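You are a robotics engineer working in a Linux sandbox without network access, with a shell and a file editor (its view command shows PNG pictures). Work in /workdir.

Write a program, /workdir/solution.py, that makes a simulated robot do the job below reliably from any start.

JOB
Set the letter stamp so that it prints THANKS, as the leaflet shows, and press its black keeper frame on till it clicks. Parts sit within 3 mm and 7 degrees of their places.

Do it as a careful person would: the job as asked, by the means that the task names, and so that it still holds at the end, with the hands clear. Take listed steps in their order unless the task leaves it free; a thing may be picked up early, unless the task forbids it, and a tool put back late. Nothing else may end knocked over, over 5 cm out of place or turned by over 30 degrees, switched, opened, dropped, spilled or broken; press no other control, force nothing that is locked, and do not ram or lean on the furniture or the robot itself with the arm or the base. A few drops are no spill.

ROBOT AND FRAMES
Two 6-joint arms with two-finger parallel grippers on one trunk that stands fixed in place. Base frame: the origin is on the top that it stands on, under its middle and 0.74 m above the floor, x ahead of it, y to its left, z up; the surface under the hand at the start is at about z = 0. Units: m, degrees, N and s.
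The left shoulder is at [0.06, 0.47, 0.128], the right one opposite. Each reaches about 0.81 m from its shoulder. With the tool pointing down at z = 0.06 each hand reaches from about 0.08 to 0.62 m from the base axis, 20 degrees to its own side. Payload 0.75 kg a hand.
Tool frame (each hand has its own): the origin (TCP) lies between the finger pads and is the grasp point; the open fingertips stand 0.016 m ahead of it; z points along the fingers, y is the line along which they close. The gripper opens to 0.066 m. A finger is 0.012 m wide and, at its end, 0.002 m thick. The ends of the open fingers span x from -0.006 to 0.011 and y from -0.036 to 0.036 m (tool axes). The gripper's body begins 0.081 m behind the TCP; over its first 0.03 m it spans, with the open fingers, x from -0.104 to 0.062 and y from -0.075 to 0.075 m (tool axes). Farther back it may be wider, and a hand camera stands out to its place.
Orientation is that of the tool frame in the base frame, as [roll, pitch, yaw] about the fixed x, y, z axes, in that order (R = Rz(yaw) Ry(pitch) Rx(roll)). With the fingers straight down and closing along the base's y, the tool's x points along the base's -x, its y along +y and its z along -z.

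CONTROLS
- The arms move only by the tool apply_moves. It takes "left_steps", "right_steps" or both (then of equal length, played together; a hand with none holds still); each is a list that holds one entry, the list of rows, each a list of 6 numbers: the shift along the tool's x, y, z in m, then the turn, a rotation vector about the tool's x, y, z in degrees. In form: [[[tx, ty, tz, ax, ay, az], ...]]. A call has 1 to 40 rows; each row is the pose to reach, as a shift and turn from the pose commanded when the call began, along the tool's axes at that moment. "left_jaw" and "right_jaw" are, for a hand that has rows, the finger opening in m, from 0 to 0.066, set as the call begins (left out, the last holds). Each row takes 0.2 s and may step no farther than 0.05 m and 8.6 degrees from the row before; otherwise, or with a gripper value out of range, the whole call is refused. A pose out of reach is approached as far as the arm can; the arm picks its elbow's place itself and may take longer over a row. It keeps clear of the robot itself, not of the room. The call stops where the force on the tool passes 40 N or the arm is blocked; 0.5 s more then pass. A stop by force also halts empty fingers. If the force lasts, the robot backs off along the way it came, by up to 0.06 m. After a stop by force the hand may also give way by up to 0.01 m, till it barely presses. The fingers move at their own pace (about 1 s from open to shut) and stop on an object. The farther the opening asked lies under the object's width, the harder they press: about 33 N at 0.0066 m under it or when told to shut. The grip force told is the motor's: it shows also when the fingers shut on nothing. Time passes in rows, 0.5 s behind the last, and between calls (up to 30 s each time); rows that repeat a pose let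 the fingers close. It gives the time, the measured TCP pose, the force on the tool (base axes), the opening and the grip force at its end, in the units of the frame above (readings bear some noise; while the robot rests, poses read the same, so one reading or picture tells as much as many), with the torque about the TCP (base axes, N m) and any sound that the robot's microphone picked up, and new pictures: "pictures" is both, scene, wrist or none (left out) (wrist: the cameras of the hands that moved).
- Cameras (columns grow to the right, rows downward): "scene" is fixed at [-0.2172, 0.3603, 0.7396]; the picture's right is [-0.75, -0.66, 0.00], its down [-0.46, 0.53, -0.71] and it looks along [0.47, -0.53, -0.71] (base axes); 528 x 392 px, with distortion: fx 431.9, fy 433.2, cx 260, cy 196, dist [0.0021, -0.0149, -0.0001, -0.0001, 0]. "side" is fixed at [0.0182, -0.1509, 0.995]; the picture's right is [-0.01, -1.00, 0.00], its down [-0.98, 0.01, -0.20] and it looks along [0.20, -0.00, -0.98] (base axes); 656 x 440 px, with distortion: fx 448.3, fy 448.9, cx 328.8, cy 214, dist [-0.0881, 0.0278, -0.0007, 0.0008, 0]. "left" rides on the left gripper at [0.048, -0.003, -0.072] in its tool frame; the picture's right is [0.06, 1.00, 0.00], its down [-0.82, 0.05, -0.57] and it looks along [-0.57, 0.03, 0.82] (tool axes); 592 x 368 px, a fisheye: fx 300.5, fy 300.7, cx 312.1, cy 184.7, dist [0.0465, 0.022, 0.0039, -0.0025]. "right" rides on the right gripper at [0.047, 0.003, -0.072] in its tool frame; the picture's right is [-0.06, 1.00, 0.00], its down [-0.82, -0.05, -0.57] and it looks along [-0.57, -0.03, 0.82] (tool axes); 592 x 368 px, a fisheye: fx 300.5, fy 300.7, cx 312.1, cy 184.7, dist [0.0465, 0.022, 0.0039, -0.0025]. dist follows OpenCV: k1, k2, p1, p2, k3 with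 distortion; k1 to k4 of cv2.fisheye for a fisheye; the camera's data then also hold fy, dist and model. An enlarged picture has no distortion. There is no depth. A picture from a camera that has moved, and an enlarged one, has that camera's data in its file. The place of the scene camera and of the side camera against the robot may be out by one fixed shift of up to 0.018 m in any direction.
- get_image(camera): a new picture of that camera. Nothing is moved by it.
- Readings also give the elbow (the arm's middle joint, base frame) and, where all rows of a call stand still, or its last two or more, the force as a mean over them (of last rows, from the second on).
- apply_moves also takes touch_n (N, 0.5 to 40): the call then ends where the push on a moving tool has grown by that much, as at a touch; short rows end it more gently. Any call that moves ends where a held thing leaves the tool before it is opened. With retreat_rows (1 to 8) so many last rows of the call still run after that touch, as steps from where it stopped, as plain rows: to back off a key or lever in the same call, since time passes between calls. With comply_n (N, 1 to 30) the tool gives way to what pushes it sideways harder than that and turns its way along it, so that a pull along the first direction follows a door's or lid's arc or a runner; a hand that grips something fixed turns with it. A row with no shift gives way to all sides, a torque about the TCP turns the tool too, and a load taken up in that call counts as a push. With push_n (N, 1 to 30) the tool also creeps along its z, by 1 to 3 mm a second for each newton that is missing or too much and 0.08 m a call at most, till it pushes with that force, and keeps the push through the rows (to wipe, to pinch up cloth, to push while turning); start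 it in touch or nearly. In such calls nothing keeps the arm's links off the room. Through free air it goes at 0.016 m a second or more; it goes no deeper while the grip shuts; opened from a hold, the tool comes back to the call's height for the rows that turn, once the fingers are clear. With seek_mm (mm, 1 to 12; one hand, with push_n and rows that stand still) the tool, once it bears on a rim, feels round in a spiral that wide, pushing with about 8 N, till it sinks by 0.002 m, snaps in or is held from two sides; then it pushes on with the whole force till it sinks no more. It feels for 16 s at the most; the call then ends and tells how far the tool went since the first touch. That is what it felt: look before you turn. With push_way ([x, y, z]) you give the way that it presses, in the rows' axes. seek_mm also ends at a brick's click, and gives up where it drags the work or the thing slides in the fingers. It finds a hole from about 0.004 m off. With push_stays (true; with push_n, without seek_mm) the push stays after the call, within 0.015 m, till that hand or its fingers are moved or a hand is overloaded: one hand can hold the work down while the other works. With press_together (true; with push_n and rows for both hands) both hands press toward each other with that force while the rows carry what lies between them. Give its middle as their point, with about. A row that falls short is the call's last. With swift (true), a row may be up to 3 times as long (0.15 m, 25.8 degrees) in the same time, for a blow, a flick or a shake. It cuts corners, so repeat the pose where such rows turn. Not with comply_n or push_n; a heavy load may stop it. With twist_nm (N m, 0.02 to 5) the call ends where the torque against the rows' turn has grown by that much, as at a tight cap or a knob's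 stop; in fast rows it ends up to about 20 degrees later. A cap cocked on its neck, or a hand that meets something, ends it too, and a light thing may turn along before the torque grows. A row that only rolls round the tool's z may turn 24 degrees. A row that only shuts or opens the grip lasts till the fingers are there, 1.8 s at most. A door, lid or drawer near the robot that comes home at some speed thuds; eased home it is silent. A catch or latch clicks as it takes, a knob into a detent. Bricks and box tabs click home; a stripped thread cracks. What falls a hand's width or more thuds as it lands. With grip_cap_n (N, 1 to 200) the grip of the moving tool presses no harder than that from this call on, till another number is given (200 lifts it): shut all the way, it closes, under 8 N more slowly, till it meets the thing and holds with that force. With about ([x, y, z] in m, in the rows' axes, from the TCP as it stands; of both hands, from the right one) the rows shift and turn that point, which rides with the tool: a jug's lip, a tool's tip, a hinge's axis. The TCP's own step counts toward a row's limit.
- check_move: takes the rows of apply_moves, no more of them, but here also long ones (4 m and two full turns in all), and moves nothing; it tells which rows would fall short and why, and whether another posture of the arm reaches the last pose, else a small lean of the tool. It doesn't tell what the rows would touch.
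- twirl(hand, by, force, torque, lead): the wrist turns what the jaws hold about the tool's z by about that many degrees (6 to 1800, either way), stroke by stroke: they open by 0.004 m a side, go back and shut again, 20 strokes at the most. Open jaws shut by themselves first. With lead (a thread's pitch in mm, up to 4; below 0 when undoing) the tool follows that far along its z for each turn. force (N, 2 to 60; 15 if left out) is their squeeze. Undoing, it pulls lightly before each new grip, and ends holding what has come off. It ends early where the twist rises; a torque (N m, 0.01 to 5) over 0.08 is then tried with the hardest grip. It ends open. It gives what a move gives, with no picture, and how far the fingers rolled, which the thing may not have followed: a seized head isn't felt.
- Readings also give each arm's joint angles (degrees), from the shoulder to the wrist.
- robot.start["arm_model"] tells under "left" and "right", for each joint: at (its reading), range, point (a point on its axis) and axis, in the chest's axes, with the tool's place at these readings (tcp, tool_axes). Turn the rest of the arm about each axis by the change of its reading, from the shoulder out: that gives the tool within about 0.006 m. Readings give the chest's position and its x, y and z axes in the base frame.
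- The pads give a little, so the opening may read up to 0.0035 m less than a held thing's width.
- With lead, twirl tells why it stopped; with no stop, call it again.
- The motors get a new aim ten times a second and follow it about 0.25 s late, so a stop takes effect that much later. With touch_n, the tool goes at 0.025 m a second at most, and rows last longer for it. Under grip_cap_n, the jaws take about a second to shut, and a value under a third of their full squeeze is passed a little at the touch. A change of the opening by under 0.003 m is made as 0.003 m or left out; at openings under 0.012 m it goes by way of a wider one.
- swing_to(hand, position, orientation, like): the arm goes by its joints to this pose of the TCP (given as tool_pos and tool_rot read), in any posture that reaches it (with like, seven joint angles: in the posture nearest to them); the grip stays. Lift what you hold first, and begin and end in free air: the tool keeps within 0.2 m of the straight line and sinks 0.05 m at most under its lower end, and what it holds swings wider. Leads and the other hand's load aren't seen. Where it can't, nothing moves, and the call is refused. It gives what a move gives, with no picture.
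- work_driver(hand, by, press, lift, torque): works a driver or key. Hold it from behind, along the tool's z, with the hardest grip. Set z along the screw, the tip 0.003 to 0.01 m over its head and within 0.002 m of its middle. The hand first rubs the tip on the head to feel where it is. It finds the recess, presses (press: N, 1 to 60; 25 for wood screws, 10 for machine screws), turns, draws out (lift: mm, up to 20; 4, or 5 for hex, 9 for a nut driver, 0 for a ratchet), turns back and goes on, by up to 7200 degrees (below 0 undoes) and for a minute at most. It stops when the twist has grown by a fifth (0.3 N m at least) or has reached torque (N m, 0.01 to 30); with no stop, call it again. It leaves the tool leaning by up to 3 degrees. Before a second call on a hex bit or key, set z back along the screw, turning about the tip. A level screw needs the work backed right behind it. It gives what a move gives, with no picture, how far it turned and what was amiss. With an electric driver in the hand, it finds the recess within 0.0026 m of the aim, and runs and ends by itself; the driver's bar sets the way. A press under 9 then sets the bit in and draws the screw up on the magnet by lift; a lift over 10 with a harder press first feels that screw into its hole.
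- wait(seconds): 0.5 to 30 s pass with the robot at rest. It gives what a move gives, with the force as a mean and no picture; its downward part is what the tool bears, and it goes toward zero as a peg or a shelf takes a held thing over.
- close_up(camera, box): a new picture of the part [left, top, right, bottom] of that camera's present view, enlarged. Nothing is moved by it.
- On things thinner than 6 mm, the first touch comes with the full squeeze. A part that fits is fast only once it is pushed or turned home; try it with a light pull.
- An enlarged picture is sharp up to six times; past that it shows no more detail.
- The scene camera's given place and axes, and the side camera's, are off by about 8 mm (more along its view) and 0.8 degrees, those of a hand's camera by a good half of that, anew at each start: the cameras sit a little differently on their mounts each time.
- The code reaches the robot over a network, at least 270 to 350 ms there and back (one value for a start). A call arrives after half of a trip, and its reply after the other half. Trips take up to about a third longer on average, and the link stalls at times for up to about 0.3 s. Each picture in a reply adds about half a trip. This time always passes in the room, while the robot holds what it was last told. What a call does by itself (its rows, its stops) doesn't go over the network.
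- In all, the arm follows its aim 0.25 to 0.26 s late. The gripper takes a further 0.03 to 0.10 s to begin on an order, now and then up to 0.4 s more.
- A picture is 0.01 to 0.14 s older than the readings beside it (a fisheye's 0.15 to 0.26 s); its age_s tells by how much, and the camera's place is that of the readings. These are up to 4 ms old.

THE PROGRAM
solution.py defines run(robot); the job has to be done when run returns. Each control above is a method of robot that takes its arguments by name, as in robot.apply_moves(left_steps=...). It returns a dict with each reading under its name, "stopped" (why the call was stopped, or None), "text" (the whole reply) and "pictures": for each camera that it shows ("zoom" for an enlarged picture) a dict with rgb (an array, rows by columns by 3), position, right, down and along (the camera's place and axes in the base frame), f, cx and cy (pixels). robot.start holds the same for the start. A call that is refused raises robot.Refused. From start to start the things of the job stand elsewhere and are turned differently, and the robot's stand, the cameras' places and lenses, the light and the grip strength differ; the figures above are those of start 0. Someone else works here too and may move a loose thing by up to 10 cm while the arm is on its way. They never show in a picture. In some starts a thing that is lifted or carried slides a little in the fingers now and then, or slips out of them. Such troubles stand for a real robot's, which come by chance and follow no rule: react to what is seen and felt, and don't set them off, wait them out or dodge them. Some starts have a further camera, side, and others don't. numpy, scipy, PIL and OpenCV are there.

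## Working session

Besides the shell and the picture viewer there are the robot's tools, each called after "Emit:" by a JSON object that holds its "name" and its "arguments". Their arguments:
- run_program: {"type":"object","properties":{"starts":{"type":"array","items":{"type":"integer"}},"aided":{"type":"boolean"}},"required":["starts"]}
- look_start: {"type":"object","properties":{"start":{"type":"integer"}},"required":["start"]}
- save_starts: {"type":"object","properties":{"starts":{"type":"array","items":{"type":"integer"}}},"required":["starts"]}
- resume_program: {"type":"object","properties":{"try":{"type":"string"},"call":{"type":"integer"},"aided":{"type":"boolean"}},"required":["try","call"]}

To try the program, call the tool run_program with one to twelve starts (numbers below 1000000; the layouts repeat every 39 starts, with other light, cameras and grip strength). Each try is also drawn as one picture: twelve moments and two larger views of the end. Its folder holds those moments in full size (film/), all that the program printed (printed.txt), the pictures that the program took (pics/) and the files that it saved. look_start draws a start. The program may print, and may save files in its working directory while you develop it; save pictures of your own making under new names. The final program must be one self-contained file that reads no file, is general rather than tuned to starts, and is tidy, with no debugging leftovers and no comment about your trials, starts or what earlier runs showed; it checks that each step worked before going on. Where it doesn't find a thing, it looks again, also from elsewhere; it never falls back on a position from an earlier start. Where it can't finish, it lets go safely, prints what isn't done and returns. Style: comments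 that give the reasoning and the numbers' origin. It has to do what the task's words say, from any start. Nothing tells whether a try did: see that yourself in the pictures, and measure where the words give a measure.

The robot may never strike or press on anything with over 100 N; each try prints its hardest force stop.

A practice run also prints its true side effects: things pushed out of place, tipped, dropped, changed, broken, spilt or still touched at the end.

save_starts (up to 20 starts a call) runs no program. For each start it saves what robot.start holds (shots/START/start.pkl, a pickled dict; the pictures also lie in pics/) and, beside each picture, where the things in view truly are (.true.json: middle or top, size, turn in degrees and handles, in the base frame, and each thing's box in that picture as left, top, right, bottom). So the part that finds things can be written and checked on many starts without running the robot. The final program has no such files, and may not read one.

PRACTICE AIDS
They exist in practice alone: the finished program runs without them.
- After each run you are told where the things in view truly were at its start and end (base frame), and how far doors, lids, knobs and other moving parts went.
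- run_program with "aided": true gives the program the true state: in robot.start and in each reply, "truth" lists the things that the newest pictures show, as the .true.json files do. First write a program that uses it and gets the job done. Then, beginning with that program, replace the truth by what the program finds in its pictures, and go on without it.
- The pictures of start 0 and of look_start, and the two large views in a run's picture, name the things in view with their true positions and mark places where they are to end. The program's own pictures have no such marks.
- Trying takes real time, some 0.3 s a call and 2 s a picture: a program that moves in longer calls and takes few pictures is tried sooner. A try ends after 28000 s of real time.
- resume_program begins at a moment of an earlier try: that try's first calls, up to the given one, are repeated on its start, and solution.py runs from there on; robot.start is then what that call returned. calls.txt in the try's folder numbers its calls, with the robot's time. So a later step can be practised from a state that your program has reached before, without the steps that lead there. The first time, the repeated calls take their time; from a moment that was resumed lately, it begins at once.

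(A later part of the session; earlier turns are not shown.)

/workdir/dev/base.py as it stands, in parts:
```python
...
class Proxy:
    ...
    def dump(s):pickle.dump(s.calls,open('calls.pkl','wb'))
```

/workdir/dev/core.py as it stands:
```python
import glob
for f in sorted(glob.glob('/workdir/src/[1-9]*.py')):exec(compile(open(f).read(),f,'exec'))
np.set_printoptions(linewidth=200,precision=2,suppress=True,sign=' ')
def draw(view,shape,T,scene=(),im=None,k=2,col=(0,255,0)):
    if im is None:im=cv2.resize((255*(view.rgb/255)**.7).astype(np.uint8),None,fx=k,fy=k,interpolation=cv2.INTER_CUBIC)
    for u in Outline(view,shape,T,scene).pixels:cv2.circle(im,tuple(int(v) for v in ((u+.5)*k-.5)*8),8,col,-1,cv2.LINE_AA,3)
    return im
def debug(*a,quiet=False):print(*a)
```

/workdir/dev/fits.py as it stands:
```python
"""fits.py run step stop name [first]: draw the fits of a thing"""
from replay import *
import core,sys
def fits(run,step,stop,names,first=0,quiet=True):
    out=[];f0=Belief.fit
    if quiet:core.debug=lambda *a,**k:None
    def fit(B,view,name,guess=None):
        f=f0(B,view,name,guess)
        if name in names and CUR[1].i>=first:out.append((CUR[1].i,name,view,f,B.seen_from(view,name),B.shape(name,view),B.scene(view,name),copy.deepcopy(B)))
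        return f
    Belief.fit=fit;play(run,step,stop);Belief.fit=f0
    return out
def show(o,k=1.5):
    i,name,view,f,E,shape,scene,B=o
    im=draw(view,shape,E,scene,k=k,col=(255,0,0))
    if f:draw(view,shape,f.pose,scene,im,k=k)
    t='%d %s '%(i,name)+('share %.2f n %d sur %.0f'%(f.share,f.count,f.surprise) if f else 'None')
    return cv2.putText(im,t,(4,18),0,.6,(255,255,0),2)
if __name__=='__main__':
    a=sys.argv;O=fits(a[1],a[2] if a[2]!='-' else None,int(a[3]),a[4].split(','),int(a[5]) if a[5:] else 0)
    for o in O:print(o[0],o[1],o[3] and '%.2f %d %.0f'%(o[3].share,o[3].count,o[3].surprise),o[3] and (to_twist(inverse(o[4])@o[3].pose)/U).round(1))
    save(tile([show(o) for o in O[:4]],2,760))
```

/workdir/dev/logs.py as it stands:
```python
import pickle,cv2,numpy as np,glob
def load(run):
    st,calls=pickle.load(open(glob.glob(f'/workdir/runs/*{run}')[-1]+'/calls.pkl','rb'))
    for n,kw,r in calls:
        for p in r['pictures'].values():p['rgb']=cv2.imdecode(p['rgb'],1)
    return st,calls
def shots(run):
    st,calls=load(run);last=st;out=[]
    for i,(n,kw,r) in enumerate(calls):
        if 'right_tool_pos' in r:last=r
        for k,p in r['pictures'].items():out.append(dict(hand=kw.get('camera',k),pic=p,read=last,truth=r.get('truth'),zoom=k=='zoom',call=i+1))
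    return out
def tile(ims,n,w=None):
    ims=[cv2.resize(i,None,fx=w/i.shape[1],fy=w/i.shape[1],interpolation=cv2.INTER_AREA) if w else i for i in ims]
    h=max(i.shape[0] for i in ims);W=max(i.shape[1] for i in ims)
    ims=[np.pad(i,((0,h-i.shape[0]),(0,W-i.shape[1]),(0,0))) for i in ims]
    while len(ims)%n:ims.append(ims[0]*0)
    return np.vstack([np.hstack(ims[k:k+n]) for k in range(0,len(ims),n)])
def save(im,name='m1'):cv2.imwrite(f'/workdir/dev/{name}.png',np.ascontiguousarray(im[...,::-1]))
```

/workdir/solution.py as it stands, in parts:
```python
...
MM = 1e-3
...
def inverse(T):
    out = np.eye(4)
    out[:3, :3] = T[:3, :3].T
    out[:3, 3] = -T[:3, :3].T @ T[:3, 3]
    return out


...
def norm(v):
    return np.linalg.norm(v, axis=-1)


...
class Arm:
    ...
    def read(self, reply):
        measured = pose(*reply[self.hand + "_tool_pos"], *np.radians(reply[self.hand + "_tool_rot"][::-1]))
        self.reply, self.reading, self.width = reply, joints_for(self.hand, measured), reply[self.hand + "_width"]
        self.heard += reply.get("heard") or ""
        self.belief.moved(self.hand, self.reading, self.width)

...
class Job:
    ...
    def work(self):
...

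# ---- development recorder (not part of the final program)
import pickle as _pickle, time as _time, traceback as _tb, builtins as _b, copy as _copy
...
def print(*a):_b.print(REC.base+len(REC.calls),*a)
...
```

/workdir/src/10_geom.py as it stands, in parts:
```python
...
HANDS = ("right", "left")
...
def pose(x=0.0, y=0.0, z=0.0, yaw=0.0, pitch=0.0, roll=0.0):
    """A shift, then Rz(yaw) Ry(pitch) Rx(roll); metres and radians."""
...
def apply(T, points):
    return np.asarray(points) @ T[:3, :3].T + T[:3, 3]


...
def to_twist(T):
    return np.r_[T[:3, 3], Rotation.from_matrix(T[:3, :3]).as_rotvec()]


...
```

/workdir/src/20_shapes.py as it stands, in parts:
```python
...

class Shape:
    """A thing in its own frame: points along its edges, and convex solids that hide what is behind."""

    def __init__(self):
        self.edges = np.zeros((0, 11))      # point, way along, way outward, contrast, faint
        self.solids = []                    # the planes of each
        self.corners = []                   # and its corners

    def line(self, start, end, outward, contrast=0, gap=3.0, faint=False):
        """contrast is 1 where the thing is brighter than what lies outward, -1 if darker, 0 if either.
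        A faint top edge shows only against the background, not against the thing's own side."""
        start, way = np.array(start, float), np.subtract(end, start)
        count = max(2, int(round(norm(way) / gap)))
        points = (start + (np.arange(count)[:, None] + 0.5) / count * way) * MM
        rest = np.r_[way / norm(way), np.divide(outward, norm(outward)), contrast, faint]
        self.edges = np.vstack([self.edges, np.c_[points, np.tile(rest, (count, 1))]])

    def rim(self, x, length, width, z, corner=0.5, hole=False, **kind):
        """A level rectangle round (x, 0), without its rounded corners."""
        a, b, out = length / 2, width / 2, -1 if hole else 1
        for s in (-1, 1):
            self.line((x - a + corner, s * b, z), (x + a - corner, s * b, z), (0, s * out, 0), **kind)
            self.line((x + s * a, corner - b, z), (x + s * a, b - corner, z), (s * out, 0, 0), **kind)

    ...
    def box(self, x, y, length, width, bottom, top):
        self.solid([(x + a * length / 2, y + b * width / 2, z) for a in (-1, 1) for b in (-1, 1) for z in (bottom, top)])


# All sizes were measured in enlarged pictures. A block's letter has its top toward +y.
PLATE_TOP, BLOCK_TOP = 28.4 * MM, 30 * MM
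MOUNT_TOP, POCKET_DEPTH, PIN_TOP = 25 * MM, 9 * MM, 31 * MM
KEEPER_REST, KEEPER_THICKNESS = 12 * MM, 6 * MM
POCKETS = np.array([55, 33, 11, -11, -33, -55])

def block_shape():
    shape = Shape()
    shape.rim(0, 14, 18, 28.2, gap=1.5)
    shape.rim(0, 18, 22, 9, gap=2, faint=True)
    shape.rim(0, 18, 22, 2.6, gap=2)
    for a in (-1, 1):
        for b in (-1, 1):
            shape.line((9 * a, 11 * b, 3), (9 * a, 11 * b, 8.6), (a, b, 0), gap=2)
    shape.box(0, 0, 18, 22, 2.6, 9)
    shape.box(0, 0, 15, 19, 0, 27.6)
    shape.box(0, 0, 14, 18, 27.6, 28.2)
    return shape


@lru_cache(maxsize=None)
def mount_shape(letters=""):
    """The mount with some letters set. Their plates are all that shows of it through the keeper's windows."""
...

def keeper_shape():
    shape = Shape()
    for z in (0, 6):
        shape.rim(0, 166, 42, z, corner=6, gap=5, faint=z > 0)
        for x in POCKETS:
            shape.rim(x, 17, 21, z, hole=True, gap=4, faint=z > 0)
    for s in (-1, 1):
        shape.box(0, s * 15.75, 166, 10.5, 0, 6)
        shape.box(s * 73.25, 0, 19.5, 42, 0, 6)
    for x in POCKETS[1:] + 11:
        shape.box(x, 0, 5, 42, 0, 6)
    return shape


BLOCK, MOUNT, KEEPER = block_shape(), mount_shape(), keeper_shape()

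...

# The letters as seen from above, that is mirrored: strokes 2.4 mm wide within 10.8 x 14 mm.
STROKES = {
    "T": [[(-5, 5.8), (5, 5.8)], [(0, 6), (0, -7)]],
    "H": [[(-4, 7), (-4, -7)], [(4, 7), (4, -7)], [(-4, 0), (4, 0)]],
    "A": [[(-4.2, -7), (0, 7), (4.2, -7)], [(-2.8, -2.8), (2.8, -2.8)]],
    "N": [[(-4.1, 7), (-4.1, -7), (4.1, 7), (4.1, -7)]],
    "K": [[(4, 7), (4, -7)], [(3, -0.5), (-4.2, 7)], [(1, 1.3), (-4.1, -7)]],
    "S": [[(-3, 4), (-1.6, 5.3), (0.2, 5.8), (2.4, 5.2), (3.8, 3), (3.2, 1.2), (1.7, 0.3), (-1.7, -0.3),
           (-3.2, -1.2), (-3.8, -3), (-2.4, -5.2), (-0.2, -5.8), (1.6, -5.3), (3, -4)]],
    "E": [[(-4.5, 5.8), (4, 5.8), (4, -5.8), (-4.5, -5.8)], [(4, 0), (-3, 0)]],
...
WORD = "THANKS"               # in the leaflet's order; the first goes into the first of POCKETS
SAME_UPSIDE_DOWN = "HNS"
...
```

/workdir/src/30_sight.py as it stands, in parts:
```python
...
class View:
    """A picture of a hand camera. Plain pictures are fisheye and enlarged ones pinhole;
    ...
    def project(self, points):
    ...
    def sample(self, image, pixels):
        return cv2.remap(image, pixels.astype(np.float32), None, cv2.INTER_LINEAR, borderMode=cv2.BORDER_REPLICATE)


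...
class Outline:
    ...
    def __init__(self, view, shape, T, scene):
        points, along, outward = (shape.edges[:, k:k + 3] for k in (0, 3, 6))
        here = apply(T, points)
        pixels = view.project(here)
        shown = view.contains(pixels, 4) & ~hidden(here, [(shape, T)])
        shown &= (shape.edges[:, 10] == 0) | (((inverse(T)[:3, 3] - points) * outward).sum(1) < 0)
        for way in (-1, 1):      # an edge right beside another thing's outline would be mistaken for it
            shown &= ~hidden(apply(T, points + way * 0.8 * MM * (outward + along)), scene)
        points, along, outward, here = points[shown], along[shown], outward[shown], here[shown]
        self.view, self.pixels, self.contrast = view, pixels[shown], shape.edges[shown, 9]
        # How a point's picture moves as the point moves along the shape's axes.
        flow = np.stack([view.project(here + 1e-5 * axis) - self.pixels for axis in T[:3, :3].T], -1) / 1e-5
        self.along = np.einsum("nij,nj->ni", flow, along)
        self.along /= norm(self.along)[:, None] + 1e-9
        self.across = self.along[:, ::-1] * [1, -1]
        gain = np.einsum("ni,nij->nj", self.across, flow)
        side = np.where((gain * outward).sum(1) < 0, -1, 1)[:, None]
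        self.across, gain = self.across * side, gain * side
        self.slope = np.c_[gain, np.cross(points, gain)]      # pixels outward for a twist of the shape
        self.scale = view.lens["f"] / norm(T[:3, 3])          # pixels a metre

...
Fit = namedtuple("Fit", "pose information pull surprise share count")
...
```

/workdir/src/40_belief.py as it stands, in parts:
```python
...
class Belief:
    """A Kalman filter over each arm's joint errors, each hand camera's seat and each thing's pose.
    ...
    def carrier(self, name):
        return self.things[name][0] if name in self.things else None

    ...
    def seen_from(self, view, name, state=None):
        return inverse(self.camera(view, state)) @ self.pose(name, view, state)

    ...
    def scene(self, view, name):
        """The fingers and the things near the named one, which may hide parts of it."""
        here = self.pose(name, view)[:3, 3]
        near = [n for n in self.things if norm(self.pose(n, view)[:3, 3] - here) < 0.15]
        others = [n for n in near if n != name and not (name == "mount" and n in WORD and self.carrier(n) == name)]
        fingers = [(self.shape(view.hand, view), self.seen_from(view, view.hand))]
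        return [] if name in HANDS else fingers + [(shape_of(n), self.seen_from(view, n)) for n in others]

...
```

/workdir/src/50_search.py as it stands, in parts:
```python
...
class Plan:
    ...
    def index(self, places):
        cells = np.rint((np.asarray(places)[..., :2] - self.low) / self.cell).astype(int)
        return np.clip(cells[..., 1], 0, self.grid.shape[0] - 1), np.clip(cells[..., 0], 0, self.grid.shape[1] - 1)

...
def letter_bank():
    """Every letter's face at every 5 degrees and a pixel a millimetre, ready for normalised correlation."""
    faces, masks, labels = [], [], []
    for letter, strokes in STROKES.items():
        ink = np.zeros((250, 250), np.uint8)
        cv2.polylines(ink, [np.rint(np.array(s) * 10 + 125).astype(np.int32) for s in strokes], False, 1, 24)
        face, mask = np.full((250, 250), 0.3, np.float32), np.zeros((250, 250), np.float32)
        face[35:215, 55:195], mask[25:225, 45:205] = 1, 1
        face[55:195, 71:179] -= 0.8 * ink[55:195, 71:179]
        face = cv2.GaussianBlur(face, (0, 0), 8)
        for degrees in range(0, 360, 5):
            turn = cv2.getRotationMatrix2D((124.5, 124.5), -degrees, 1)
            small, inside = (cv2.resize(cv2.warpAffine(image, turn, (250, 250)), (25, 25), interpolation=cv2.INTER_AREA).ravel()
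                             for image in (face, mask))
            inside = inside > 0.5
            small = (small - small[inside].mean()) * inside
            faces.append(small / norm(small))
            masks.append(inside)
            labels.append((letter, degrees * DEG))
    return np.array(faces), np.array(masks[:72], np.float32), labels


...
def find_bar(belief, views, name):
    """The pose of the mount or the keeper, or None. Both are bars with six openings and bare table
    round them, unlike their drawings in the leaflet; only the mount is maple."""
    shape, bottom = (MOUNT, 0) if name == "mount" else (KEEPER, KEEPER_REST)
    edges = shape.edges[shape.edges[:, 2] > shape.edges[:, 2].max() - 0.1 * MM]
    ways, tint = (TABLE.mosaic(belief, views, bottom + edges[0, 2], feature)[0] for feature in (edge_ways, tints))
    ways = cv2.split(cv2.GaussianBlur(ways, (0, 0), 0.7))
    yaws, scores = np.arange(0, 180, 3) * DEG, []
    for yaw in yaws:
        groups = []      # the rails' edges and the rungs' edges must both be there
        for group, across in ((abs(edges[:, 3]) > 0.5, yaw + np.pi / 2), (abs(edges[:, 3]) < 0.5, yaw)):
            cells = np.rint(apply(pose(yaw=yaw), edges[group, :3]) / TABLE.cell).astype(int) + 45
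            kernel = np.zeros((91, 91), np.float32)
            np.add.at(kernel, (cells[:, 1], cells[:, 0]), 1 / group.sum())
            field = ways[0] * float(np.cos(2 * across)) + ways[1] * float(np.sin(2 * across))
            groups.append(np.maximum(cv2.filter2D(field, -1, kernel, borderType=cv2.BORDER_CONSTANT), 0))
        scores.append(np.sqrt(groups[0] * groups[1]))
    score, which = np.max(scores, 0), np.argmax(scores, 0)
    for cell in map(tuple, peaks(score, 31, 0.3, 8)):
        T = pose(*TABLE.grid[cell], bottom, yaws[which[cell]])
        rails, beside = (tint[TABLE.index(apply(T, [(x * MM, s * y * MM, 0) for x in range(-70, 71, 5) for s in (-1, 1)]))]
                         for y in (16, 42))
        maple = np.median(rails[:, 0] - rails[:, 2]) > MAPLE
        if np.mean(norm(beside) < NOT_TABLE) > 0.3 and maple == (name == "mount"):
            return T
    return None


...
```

View /workdir/dev/m1.png

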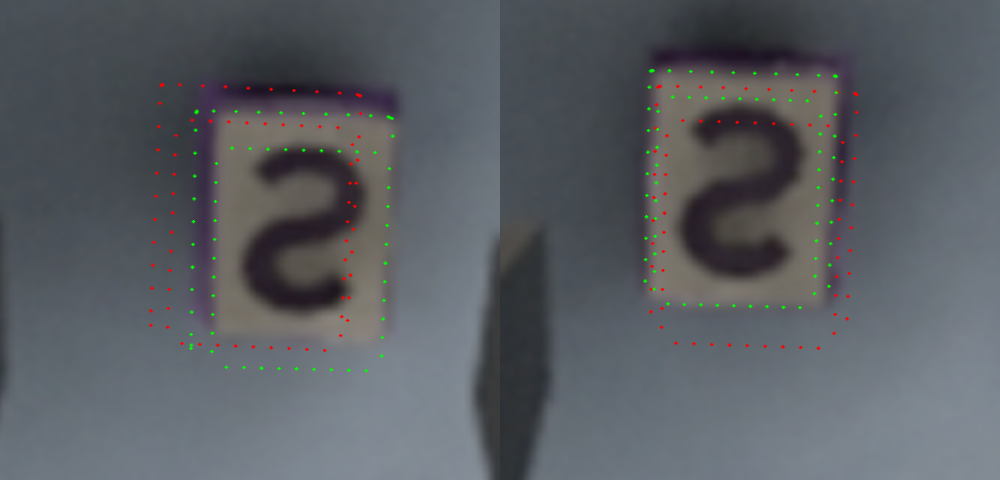

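```bash
cd /workdir && cp -r src /tmp/src_016 && python3 - <<'E'
p='src/20_shapes.py';s=open(p).read()
a=s.index("# The letters as seen from above");b=s.index("@lru_cache(maxsize=None)\ndef fingers_shape")
letters=s[a:b];s=s[:a]+s[b:]
letters=letters.replace('''    "S": [[(-3, 4), (-1.6, 5.3), (0.2, 5.8), (2.4, 5.2), (3.8, 3), (3.2, 1.2), (1.7, 0.3), (-1.7, -0.3),
           (-3.2, -1.2), (-3.8, -3), (-2.4, -5.2), (-0.2, -5.8), (1.6, -5.3), (3, -4)]],''','''    "S": [[(-3.3, 4), (-1.9, 5.3), (0.2, 5.8), (2.4, 5.2), (3.9, 3), (3.2, 1.2), (1.7, 0.3), (-1.7, -0.3),
           (-3.2, -1.2), (-3.9, -3), (-2.4, -5.2), (-0.2, -5.8), (1.9, -5.3), (3.3, -4)]],''')
a=s.index("def block_shape():");b=s.index("def keeper_shape():")
s=s[:a].rstrip()+"\n\n"+letters+'''def ink(letter, stroke=2.4):
    """A letter drawn at ten pixels a millimetre round the middle of a square of 25 mm."""
    image = np.zeros((250, 250), np.uint8)
    cv2.polylines(image, [np.rint(np.array(s) * 10 + 125).astype(np.int32) for s in STROKES[letter]], False, 1, round(stroke * 10))
    return np.pad(image[55:196, 71:180], ((55, 54), (71, 70)))


def add_face(shape, letter, x=0.0, z=0.0):
    """The white plate of a block that stands at (x, 0, z), and the dark letter raised on it."""
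    shape.rim(x, 14, 18, z + 28.2, gap=1.5)
    shape.box(x, 0, 15, 19, z, z + 27.6)
    shape.box(x, 0, 14, 18, z + 27.6, z + 28.2)
    for contour in cv2.findContours(ink(letter), cv2.RETR_LIST, cv2.CHAIN_APPROX_NONE)[0]:
        corners = cv2.approxPolyDP(contour, 2, True)[:, 0] / 10 - (12.5 - x, 12.5)
        for start, end in zip(corners, np.roll(corners, -1, 0)):
            if norm(end - start) > 2.6:
                outward = (start[1] - end[1], end[0] - start[0], 0)
                for height, side in ((30, FAR), (28.4, NEAR)):
                    shape.line((*start, z + height), (*end, z + height), outward, contrast=-1, gap=2, side=side)


def block_shape(letter):
    shape = Shape()
    add_face(shape, letter)
    shape.rim(0, 18, 22, 9, gap=2, side=FAR)
    shape.rim(0, 18, 22, 2.6, gap=2)
    for a in (-1, 1):
        for b in (-1, 1):
            shape.line((9 * a, 11 * b, 3), (9 * a, 11 * b, 8.6), (a, b, 0), gap=2)
    shape.box(0, 0, 18, 22, 2.6, 9)
    return shape


@lru_cache(maxsize=None)
def mount_shape(letters=""):
    """The mount with some letters set. Their faces are all that shows of it through the keeper's windows."""
    shape = Shape()
    for letter in letters:
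        add_face(shape, letter, POCKETS[WORD.index(letter)], (MOUNT_TOP - POCKET_DEPTH) / MM)
    shape.rim(0, 166, 42, 25, contrast=1, corner=6, gap=4)
    shape.rim(0, 166, 42, 0, corner=6, gap=8)
    for x in POCKETS:
        shape.rim(x, 18.6, 22.6, 25, contrast=1, hole=True)
    shape.box(0, 0, 166, 42, 0, 25)
    return shape


'''+s[b:]
s=s.replace("faint=z > 0","side=FAR * (z > 0)")
a=s.index("BLOCK, MOUNT, KEEPER =");b=s.index("@lru_cache(maxsize=None)\ndef fingers_shape")
s=s[:a]+'''SHAPES = {"mount": mount_shape(), "keeper": keeper_shape(), **{letter: block_shape(letter) for letter in STROKES}}


'''+s[b:]
s=s.replace("contrast, faint\n","contrast, side\n").replace("gap=3.0, faint=False","gap=3.0, side=0").replace("contrast, faint]","contrast, side]")
s=s.replace("A faint top edge shows only against the background, not against the thing's own side.","Some edges show only on the side that is FAR from the camera or NEAR it.")
s=s.replace("class Shape:","FAR, NEAR = 1, -1\n\n\nclass Shape:")
open(p,'w').write(s)

import re,glob
for p in glob.glob('src/*.py'):
    s=open(p).read();s=re.sub(r'shape_of\((\w+)\)',r'SHAPES[\1]',s);open(p,'w').write(s)

p='src/30_sight.py';s=open(p).read()
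s=s.replace("shown &= (shape.edges[:, 10] == 0) | (((inverse(T)[:3, 3] - points) * outward).sum(1) < 0)","shown &= shape.edges[:, 10] * ((inverse(T)[:3, 3] - points) * outward).sum(1) <= 0")
open(p,'w').write(s)

p='src/50_search.py';s=open(p).read()
s=s.replace('''    for letter, strokes in STROKES.items():
        ink = np.zeros((250, 250), np.uint8)
        cv2.polylines(ink, [np.rint(np.array(s) * 10 + 125).astype(np.int32) for s in strokes], False, 1, 24)
''','''    for letter in STROKES:
''').replace('''        face[55:195, 71:179] -= 0.8 * ink[55:195, 71:179]
        face = cv2.GaussianBlur(face, (0, 0), 8)
''','''        face = cv2.GaussianBlur(face - 0.8 * ink(letter, 2.8), (0, 0), 11)      # as bold and blurred as from afar
''')
s=s.replace('(MOUNT, 0) if name == "mount" else (KEEPER, KEEPER_REST)','(SHAPES[name], 0 if name == "mount" else KEEPER_REST)')
open(p,'w').write(s)
E
grep -n "shape_of\|BLOCK\b\|KEEPER\b\|MOUNT\b" src/*.py; cd dev; cat > refit.py <<'E'
"""refit.py: collect (view, belief) of every fit in recorded runs made with the code of that time"""
import sys,glob,pickle,copy,os
sys.path.insert(0,'/workdir/dev')
import numpy as np
from logs import load
run=sys.argv[1];src=open(glob.glob(f'/workdir/runs/*{run}')[-1]+'/solution.py').read();src=src[:src.index('# ---- development recorder')]
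G={'debug':lambda *a,**k:None,'print':lambda *a,**k:None};exec(src,G)
class End(BaseException):pass
class Fake:
    class Refused(Exception):pass
    def __init__(s):s.start,s.calls=load(run);s.i=0
    def __getattr__(s,n):
        def f(**kw):
            if s.i>=len(s.calls):raise End
            m,k,r=s.calls[s.i];s.i+=1
            if m!=n or ('pictures' in kw)!=('pictures' in k):raise End
            return r
        return f
F=Fake();out={};f0=G['Belief'].fit
def fit(B,view,name,guess=None):
    f=f0(B,view,name,guess)
    if F.i>27 and name not in G['HANDS']:out.setdefault((F.i,name,id(view)),(F.i,name,(view.hand,view.lens,view.joints,view.width,view.held),f and tuple(f),copy.deepcopy(B.__dict__)))
    return f
G['Belief'].fit=fit
try:G['Job'](F).work()
except (End,Exception):pass
os.makedirs('/workdir/dev/fitlog',exist_ok=True);pickle.dump(list(out.values()),open(f'/workdir/dev/fitlog/{run}.pkl','wb'));print(run,len(out),F.i,len(F.calls))
E
export OMP_NUM_THREADS=1 OPENBLAS_NUM_THREADS=1; for r in 39 41 43 47 51 56; do echo 016_start$r; done | xargs -P2 -n1 python3 refit.py
```

```text
016_start41 64 250 252
016_start43 52 202 204
016_start47 95 300 302
016_start39 168 441 443
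016_start51 120 398 400
016_start56 45 259 259
```

```bash
cd /workdir/dev && cat > cmpfit.py <<'E'
from fits import *
import core
def cases(runs):
    for run in runs:
        for i,name,v,f,b in pickle.load(open(f'fitlog/{run}.pkl','rb')):
            B=Belief();B.__dict__.update(b);yield run,i,name,View(*v),f and Fit(*f),B
if __name__=='__main__':
    R={}
    for run,i,name,view,old,B in cases([f[7:-4] for f in sorted(glob.glob('fitlog/*.pkl'))]):
        if name=='keeper' or name=='mount' and 'keeper' not in view.held:continue
        kind=('win' if view.held and B.pose('keeper',view)[2,3]<.06 else 'beside') if name=='mount' else 'held' if B.carrier(name) in HANDS else 'set' if B.carrier(name) else 'loose'
        f=B.fit(view,name)
        if not f or not old:print(run,i,name,kind,'none');continue
        d=to_twist(inverse(old.pose)@f.pose)/U;wrong=[]
        if name!='mount':
            for o,turn in [(L,0) for L in STROKES if L!=name]+[(name,np.pi)]*(name not in SAME_UPSIDE_DOWN):
                S=SHAPES[name];sh=copy.copy(SHAPES[o]);sh.edges=sh.edges*([-1,-1,1]*3+[1,1] if turn else 1);SHAPES[name]=sh;g=B.fit(view,name);SHAPES[name]=S;wrong.append(g.share if g else 0)
        R.setdefault(kind,[]).append([old.share,f.share,max(wrong+[0]),f.surprise,*d])
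        if norm(d[:3])>1.5 or f.share<.7 and kind!='win':print(run,i,name,kind,'%.2f->%.2f sur %.0f'%(old.share,f.share,f.surprise),d.round(1))
    for k,v in R.items():
        v=np.array(v);print(k,len(v),'old',np.percentile(v[:,0],[0,10,50]).round(2),'new',np.percentile(v[:,1],[0,10,50]).round(2),'wrong',np.percentile(v[:,2],[50,100]).round(2),'sur',np.percentile(v[:,3],[50,100]).round(0),'d',np.median(v[:,4:],0).round(2),np.median(abs(v[:,4:]),0).round(2))
E
time python3 cmpfit.py
```

```text
016_start39 93 A loose 0.70->0.86 sur 1 [-0.1  1.   2.1  0.2  0.2 -0. ]
016_start39 226 mount beside 0.49->0.48 sur 0 [ 0.   0.1 -0.7  0.1 -0.2 -0. ]
016_start39 226 mount beside 0.60->0.64 sur 2 [-0.2 -0.  -0.3  0.  -0.1 -0.1]
016_start39 226 mount beside none
016_start39 226 mount beside 0.28->0.34 sur 2 [-0.2  0.1  0.  -0.  -0.   0. ]
016_start39 244 mount beside 0.46->0.48 sur 1 [ 0.2  0.1 -0.9  0.2 -0.1 -0. ]
016_start39 244 mount beside 0.58->0.63 sur 2 [ 0.2 -0.  -0.7  0.1 -0.  -0.1]
016_start39 244 mount beside none
016_start39 244 mount beside 0.27->0.33 sur 1 [-0.  -0.1 -0.2  0.   0.  -0.1]
016_start39 246 mount beside 0.47->0.48 sur 1 [ 0.1  0.1 -0.9  0.2 -0.2 -0. ]
016_start39 246 mount beside 0.59->0.63 sur 3 [ 0.5  0.  -1.1  0.1 -0.1 -0.1]
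016_start39 246 mount beside none
016_start39 246 mount beside 0.28->0.34 sur 1 [-0.  -0.1 -0.   0.   0.  -0.1]
016_start39 246 mount beside none
016_start39 248 mount beside 0.46->0.48 sur 1 [ 0.1  0.1 -0.8  0.3 -0.2 -0. ]
016_start39 248 mount beside 0.61->0.64 sur 4 [ 0.5 -0.  -1.1  0.1 -0.1 -0.1]
016_start39 248 mount beside none
016_start39 248 mount beside 0.31->0.35 sur 7 [-0.  0. -0.  0. -0.  0.]
016_start39 248 mount beside none
016_start39 248 mount beside 0.53->0.65 sur 15 [ 0.1  0.1 -0.5 -0.   0.  -0. ]
016_start39 265 mount beside 0.46->0.46 sur 2 [ 0.1  0.1 -0.8  0.3 -0.2 -0. ]
016_start39 265 mount beside 0.66->0.67 sur 3 [ 0.6  0.1 -1.4  0.3 -0.2 -0.2]
016_start39 265 mount beside none
016_start39 265 mount beside 0.30->0.36 sur 20 [-0.1  0.1 -0.1  0.1 -0.   0. ]
016_start39 281 mount beside 0.45->0.50 sur 4 [ 0.1  0.1 -0.7  0.3 -0.2 -0. ]
016_start39 281 mount beside 0.76->0.70 sur 4 [-0.2 -0.1 -0.2  0.1 -0.   0.2]
016_start39 281 mount beside none
016_start39 281 mount beside 0.22->0.28 sur 34 [-0.2  0.7 -1.2  0.2 -0.1  0. ]
016_start39 298 mount beside 0.44->0.49 sur 5 [ 0.1  0.1 -0.8  0.2 -0.1 -0. ]
016_start39 298 mount beside 0.73->0.70 sur 4 [-0.1 -0.1 -0.3  0.1 -0.1  0.1]
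016_start39 298 mount beside none
016_start39 298 mount beside 0.26->0.19 sur 17 [ 3.7 -1.5 -2.5 -0.  -0.4  0. ]
016_start39 316 mount beside 0.44->0.50 sur 4 [ 0.1  0.1 -0.5  0.2 -0.1 -0. ]
016_start39 316 mount beside 0.71->0.67 sur 3 [ 0.3  0.1 -0.9  0.3 -0.2 -0.3]
016_start39 316 mount beside 0.67->0.67 sur 4 [ 0.  0.  0.  0.  0.  0.]
016_start39 316 mount beside 0.25->0.31 sur 44 [ 0.1  0.9 -2.4  0.4 -0.2  0. ]
016_start39 323 mount win 0.39->0.69 sur 9 [ 3.9 -0.1 -0.1  0.1 -0.   0.3]
016_start39 328 mount beside 0.46->0.50 sur 4 [ 0.1  0.1 -0.8  0.3 -0.1 -0. ]
016_start39 337 mount win 0.30->0.61 sur 8 [ 3.9 -0.1  0.1  0.1 -0.1  0.3]
016_start39 346 mount beside 0.48->0.51 sur 3 [ 0.2  0.1 -1.2  0.3 -0.4 -0. ]
016_start39 346 mount beside 0.72->0.69 sur 5 [ 0.4  0.  -1.   0.2 -0.1 -0.2]
016_start39 346 mount beside 0.08->0.08 sur 0 [ 0.  0.  0.  0.  0.  0.]
016_start39 346 mount beside 0.27->0.24 sur 31 [ 9.8 -4.4 -5.2 -0.1 -0.9  0.1]
016_start39 368 mount beside 0.49->0.35 sur 1 [ 1.  -3.7 -2.8 -0.1 -0.3  3.9]
016_start39 368 mount beside none
016_start39 368 mount beside 0.18->0.21 sur 28 [10.5 -3.6 -7.9  0.1 -1.1 -0.1]
016_start39 368 mount beside none
016_start39 368 mount beside 0.49->0.62 sur 38 [-0.7  0.1 -0.7 -0.   0.1 -0. ]
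016_start39 377 mount win 0.46->0.70 sur 8 [ 4.1  0.1 -0.5  0.3 -0.   0.3]
016_start39 390 mount beside 0.46->0.49 sur 4 [ 0.1  0.1 -0.8  0.1 -0.1 -0.1]
016_start39 390 mount beside 0.73->0.66 sur 6 [ 1.2  0.3 -2.   0.5 -0.3 -0.2]
016_start39 390 mount beside 0.25->0.31 sur 35 [-0.   0.2 -0.7  0.1 -0.1 -0. ]
016_start39 390 mount beside none
016_start39 390 mount beside 0.46->0.57 sur 51 [ 0.2 -0.  -0.6  0.1 -0.1 -0. ]
016_start39 410 mount beside 0.48->0.49 sur 4 [ 0.2  0.1 -0.9  0.2 -0.1 -0.1]
016_start39 410 mount beside 0.70->0.67 sur 4 [ 0.4  0.1 -1.1  0.3 -0.2 -0.1]
016_start39 410 mount beside none
016_start39 410 mount beside 0.22->0.17 sur 27 [ 8.7 -3.6 -5.9  0.1 -1.3  0. ]
016_start39 410 mount beside none
016_start39 410 mount beside 0.55->0.65 sur 35 [ 0.2  0.  -0.8  0.1 -0.  -0. ]
016_start39 432 mount beside 0.45->0.52 sur 5 [ 0.3  0.1 -1.2  0.4 -0.3 -0. ]
016_start39 432 mount beside 0.70->0.67 sur 5 [ 0.8  0.  -1.7  0.4 -0.3 -0.1]
016_start39 432 mount beside none
016_start39 432 mount beside 0.17->0.21 sur 25 [-0.9  5.4 -7.8  1.3 -0.9 -0.1]
016_start39 432 mount beside none
016_start39 432 mount beside 0.55->0.59 sur 44 [ 0.3 -0.  -1.   0.1 -0.  -0. ]
016_start41 41 T held 0.82->0.62 sur 5 [ 0.4  0.1  0.2  0.1 -0.6 -0.1]
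016_start41 75 A loose 0.09->0.04 sur 2 [ 0.1  0.6 -0.4  0.1  0.   0.1]
016_start47 184 mount win 0.60->0.78 sur 2 [-0.1  2.  -0.1  0.1  0.   0.1]
016_start47 196 mount win 0.66->0.80 sur 2 [ 0.   2.1 -0.4  0.2  0.1 -0. ]
016_start47 218 mount win 0.48->0.81 sur 2 [-0.   1.5 -0.1  0.2  0.  -0.1]
016_start47 228 mount win 0.60->0.80 sur 2 [-0.   1.6 -0.   0.1  0.  -0.1]
016_start47 256 mount beside 0.50->0.61 sur 3 [ 0.   0.   0.1  0.  -0.   0. ]
016_start51 196 K loose 0.08->0.15 sur 11 [12.3 -0.8 -0.   0.  -0.1 -4.6]
016_start56 228 S loose 0.69->0.90 sur 1 [ 0.1  2.9  1.2  0.2 -0.2 -0.7]
016_start56 257 S loose 0.61->0.80 sur 2 [ 0.6  2.6 14.   1.  -0.4 -0.4]
loose 54 old [ 0.08  0.7   0.86] new [ 0.04  0.79  0.89] wrong [ 0.79  0.91] sur [  1.  11.] d [ 0.01  0.01  0.   -0.01  0.01 -0.01] [ 0.04  0.02  0.18  0.02  0.02  0.08]
held 88 old [ 0.8   0.93  0.98] new [ 0.62  0.8   0.94] wrong [ 0.86  0.91] sur [ 0.  8.] d [-0.02 -0.01  0.08 -0.03  0.    0.01] [ 0.03  0.01  0.1   0.05  0.05  0.03]
set 35 old [ 0.85  0.91  1.  ] new [ 0.73  0.85  0.96] wrong [ 0.83  0.89] sur [ 0.  3.] d [-0.03  0.    0.07 -0.01  0.02  0.  ] [ 0.07  0.04  0.12  0.14  0.13  0.07]
beside 103 old [ 0.08  0.28  0.76] new [ 0.08  0.34  0.79] wrong [ 0.  0.] sur [  4.  65.] d [ 0.03  0.   -0.37  0.04 -0.07 -0.01] [ 0.07  0.08  0.37  0.06  0.08  0.02]
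win 38 old [ 0.3   0.39  0.52] new [ 0.6   0.64  0.74] wrong [ 0.  0.] sur [  3.  44.] d [-0.06  0.01 -0.06  0.03  0.04 -0.04] [ 0.08  0.1   0.11  0.08  0.07  0.07]
real	0m55.482s
user	1m45.101s
sys	0m0.441s
```

```bash
cd /workdir/dev && cat > /tmp/a.py <<'E'
import sys;sys.path.insert(0,'/workdir/dev')
from cmpfit import *
acc={L:[] for L in WORD}
g=np.dstack([*(np.mgrid[-125:125,-125:125][::-1])*.1*MM,np.full((250,250),.030)])
for run,i,name,view,old,B in cases([f[7:-4] for f in sorted(glob.glob('fitlog/*.pkl'))]):
    if name in WORD and view.lens.get('model')!='fisheye' and old and old.share>.9:
        im=view.sample(view.rgb,view.project(apply(old.pose,g))).mean(2)
        lo,hi=np.percentile(im[50:200,65:185],[15,85]);acc[name].append(np.clip((im-lo)/(hi-lo),0,1))
out=[]
for L in WORD:
    im=cv2.resize((np.percentile(acc[L],75,axis=0)*255).astype(np.uint8)[35:215,55:195],None,fx=3.5,fy=3.5);im=np.dstack([im]*3)
    for c in cv2.findContours(ink(L),cv2.RETR_LIST,cv2.CHAIN_APPROX_NONE)[0]:
        cv2.polylines(im,[((cv2.approxPolyDP(c,2,True)[:,0]-[55,35]+.5)*3.5).astype(np.int32)],True,(255,0,0))
    out.append(im[::-1])
save(tile(out,3,420))
E
python3 /tmp/a.py
```

```text
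(no output)
```

View /workdir/dev/m1.png

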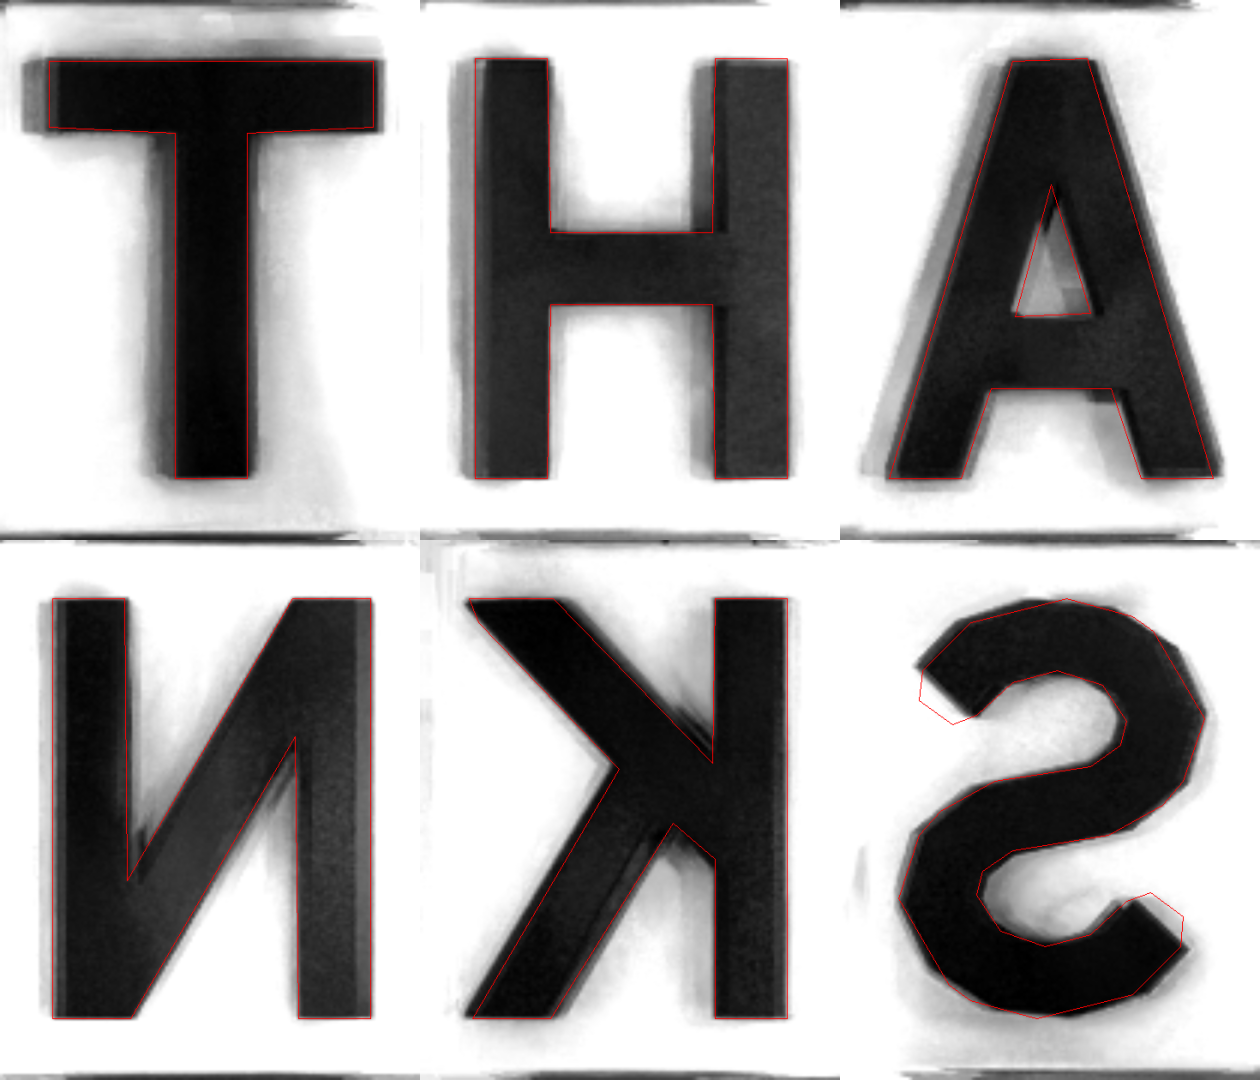

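```bash
cd /workdir/dev && cat > /tmp/a.py <<'E'
import sys;sys.path.insert(0,'/workdir/dev')
from cmpfit import *
R=[]
for run,i,name,view,old,B in cases([f[7:-4] for f in sorted(glob.glob('fitlog/*.pkl'))]):
    if name in WORD and B.carrier(name):
        f=B.fit(view,name)
        if f.share<.8:R.append((f.share,(i,name,view,f,B.seen_from(view,name),B.shape(name,view),B.scene(view,name),B)))
R.sort(key=lambda r:r[0]);print([(round(r[0],2),r[1][1]) for r in R])
save(tile([show(r[1],1) for r in R[:6]],3,460))
E
python3 /tmp/a.py
```

```text
[(0.62, 'T'), (0.72, 'N'), (0.73, 'A'), (0.74, 'K'), (0.74, 'N'), (0.76, 'N'), (0.76, 'K'), (0.78, 'N'), (0.79, 'A'), (0.79, 'H'), (0.79, 'A')]
```

View /workdir/dev/m1.png

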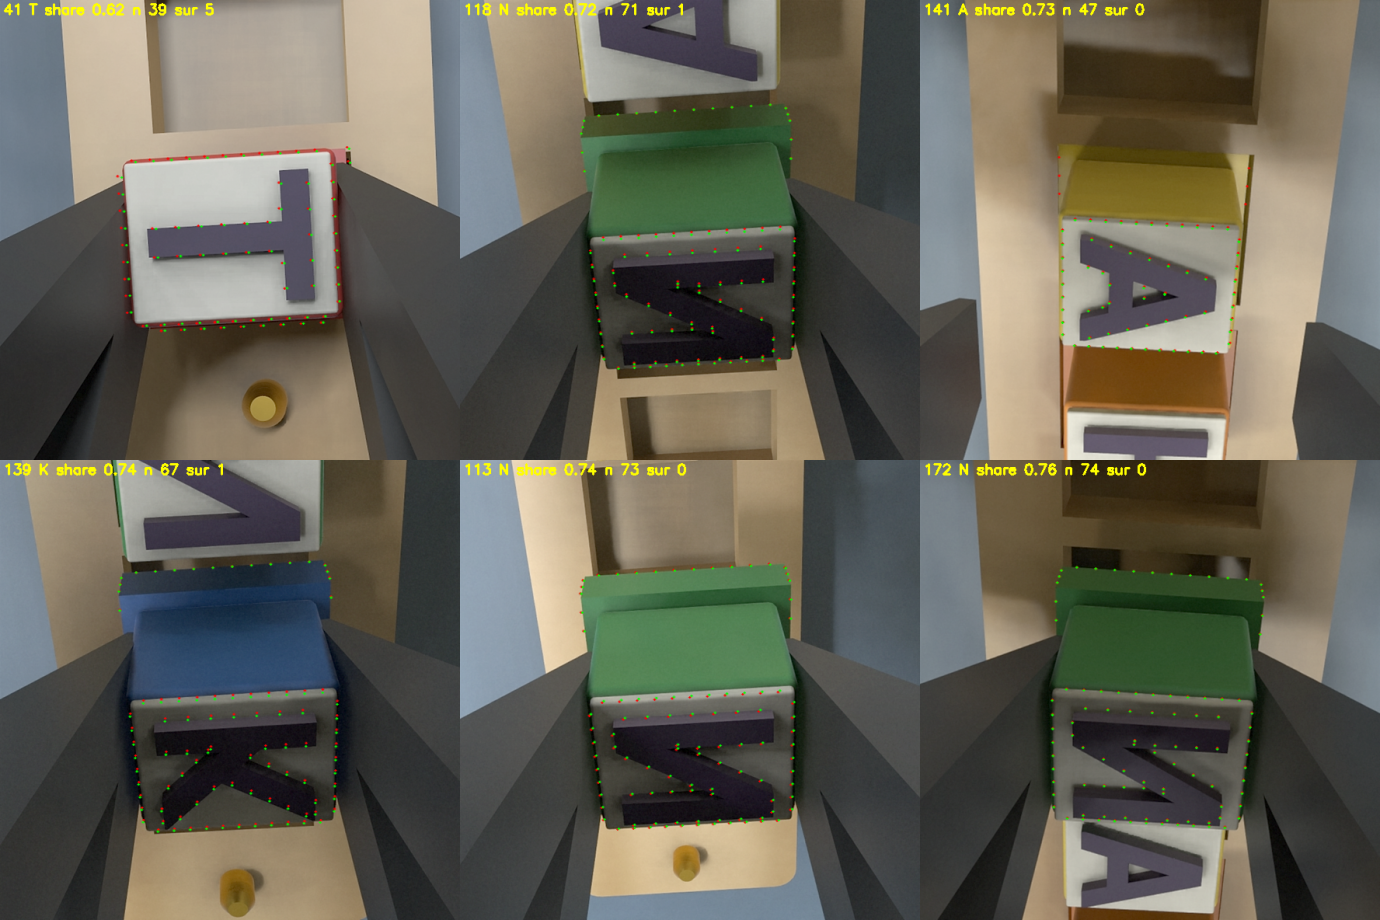

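```bash
cd /workdir/dev && cat > /tmp/a.py <<'E'
import sys;sys.path.insert(0,'/workdir/dev')
from cmpfit import *
C=[c for c in cases([f[7:-4] for f in sorted(glob.glob('fitlog/*.pkl'))]) if c[2] in WORD and c[5].carrier(c[2])]
S0={L:SHAPES[L].edges.copy() for L in WORD}
for base,top,rim in [(28.4,30,28.2),(28.8,30,28.2),(29.1,30,28.2),(28.8,30,28.5),(28.8,29.7,28.2),(29.1,30.2,28.5),(28.5,29.7,28.2),(28.5,29.7,27.9),(28.8,30,27.9)]:
    for L in WORD:
        e=S0[L].copy();z=e[:,2].copy()
        for a,b in((28.4,base),(30,top),(28.2,rim)):e[abs(z/MM-a)<.01,2]=b*MM
        SHAPES[L].edges=e
    sh=[B.fit(v,n).share for r,i,n,v,o,B in C];print(base,top,rim,np.percentile(sh,[0,5,25,50]).round(2),np.mean(sh).round(3))
E
python3 /tmp/a.py
```

```text
28.4 30 28.2 [ 0.62  0.76  0.87  0.94] 0.918
28.8 30 28.2 [ 0.62  0.77  0.87  0.92] 0.907
29.1 30 28.2 [ 0.62  0.73  0.83  0.89] 0.877
28.8 30 28.5 [ 0.63  0.76  0.84  0.91] 0.895
28.8 29.7 28.2 [ 0.62  0.75  0.83  0.9 ] 0.887
29.1 30.2 28.5 [ 0.65  0.77  0.86  0.91] 0.901
28.5 29.7 28.2 [ 0.6   0.76  0.84  0.91] 0.896
28.5 29.7 27.9 [ 0.7   0.75  0.82  0.91] 0.895
28.8 30 27.9 [ 0.67  0.78  0.86  0.92] 0.909
```

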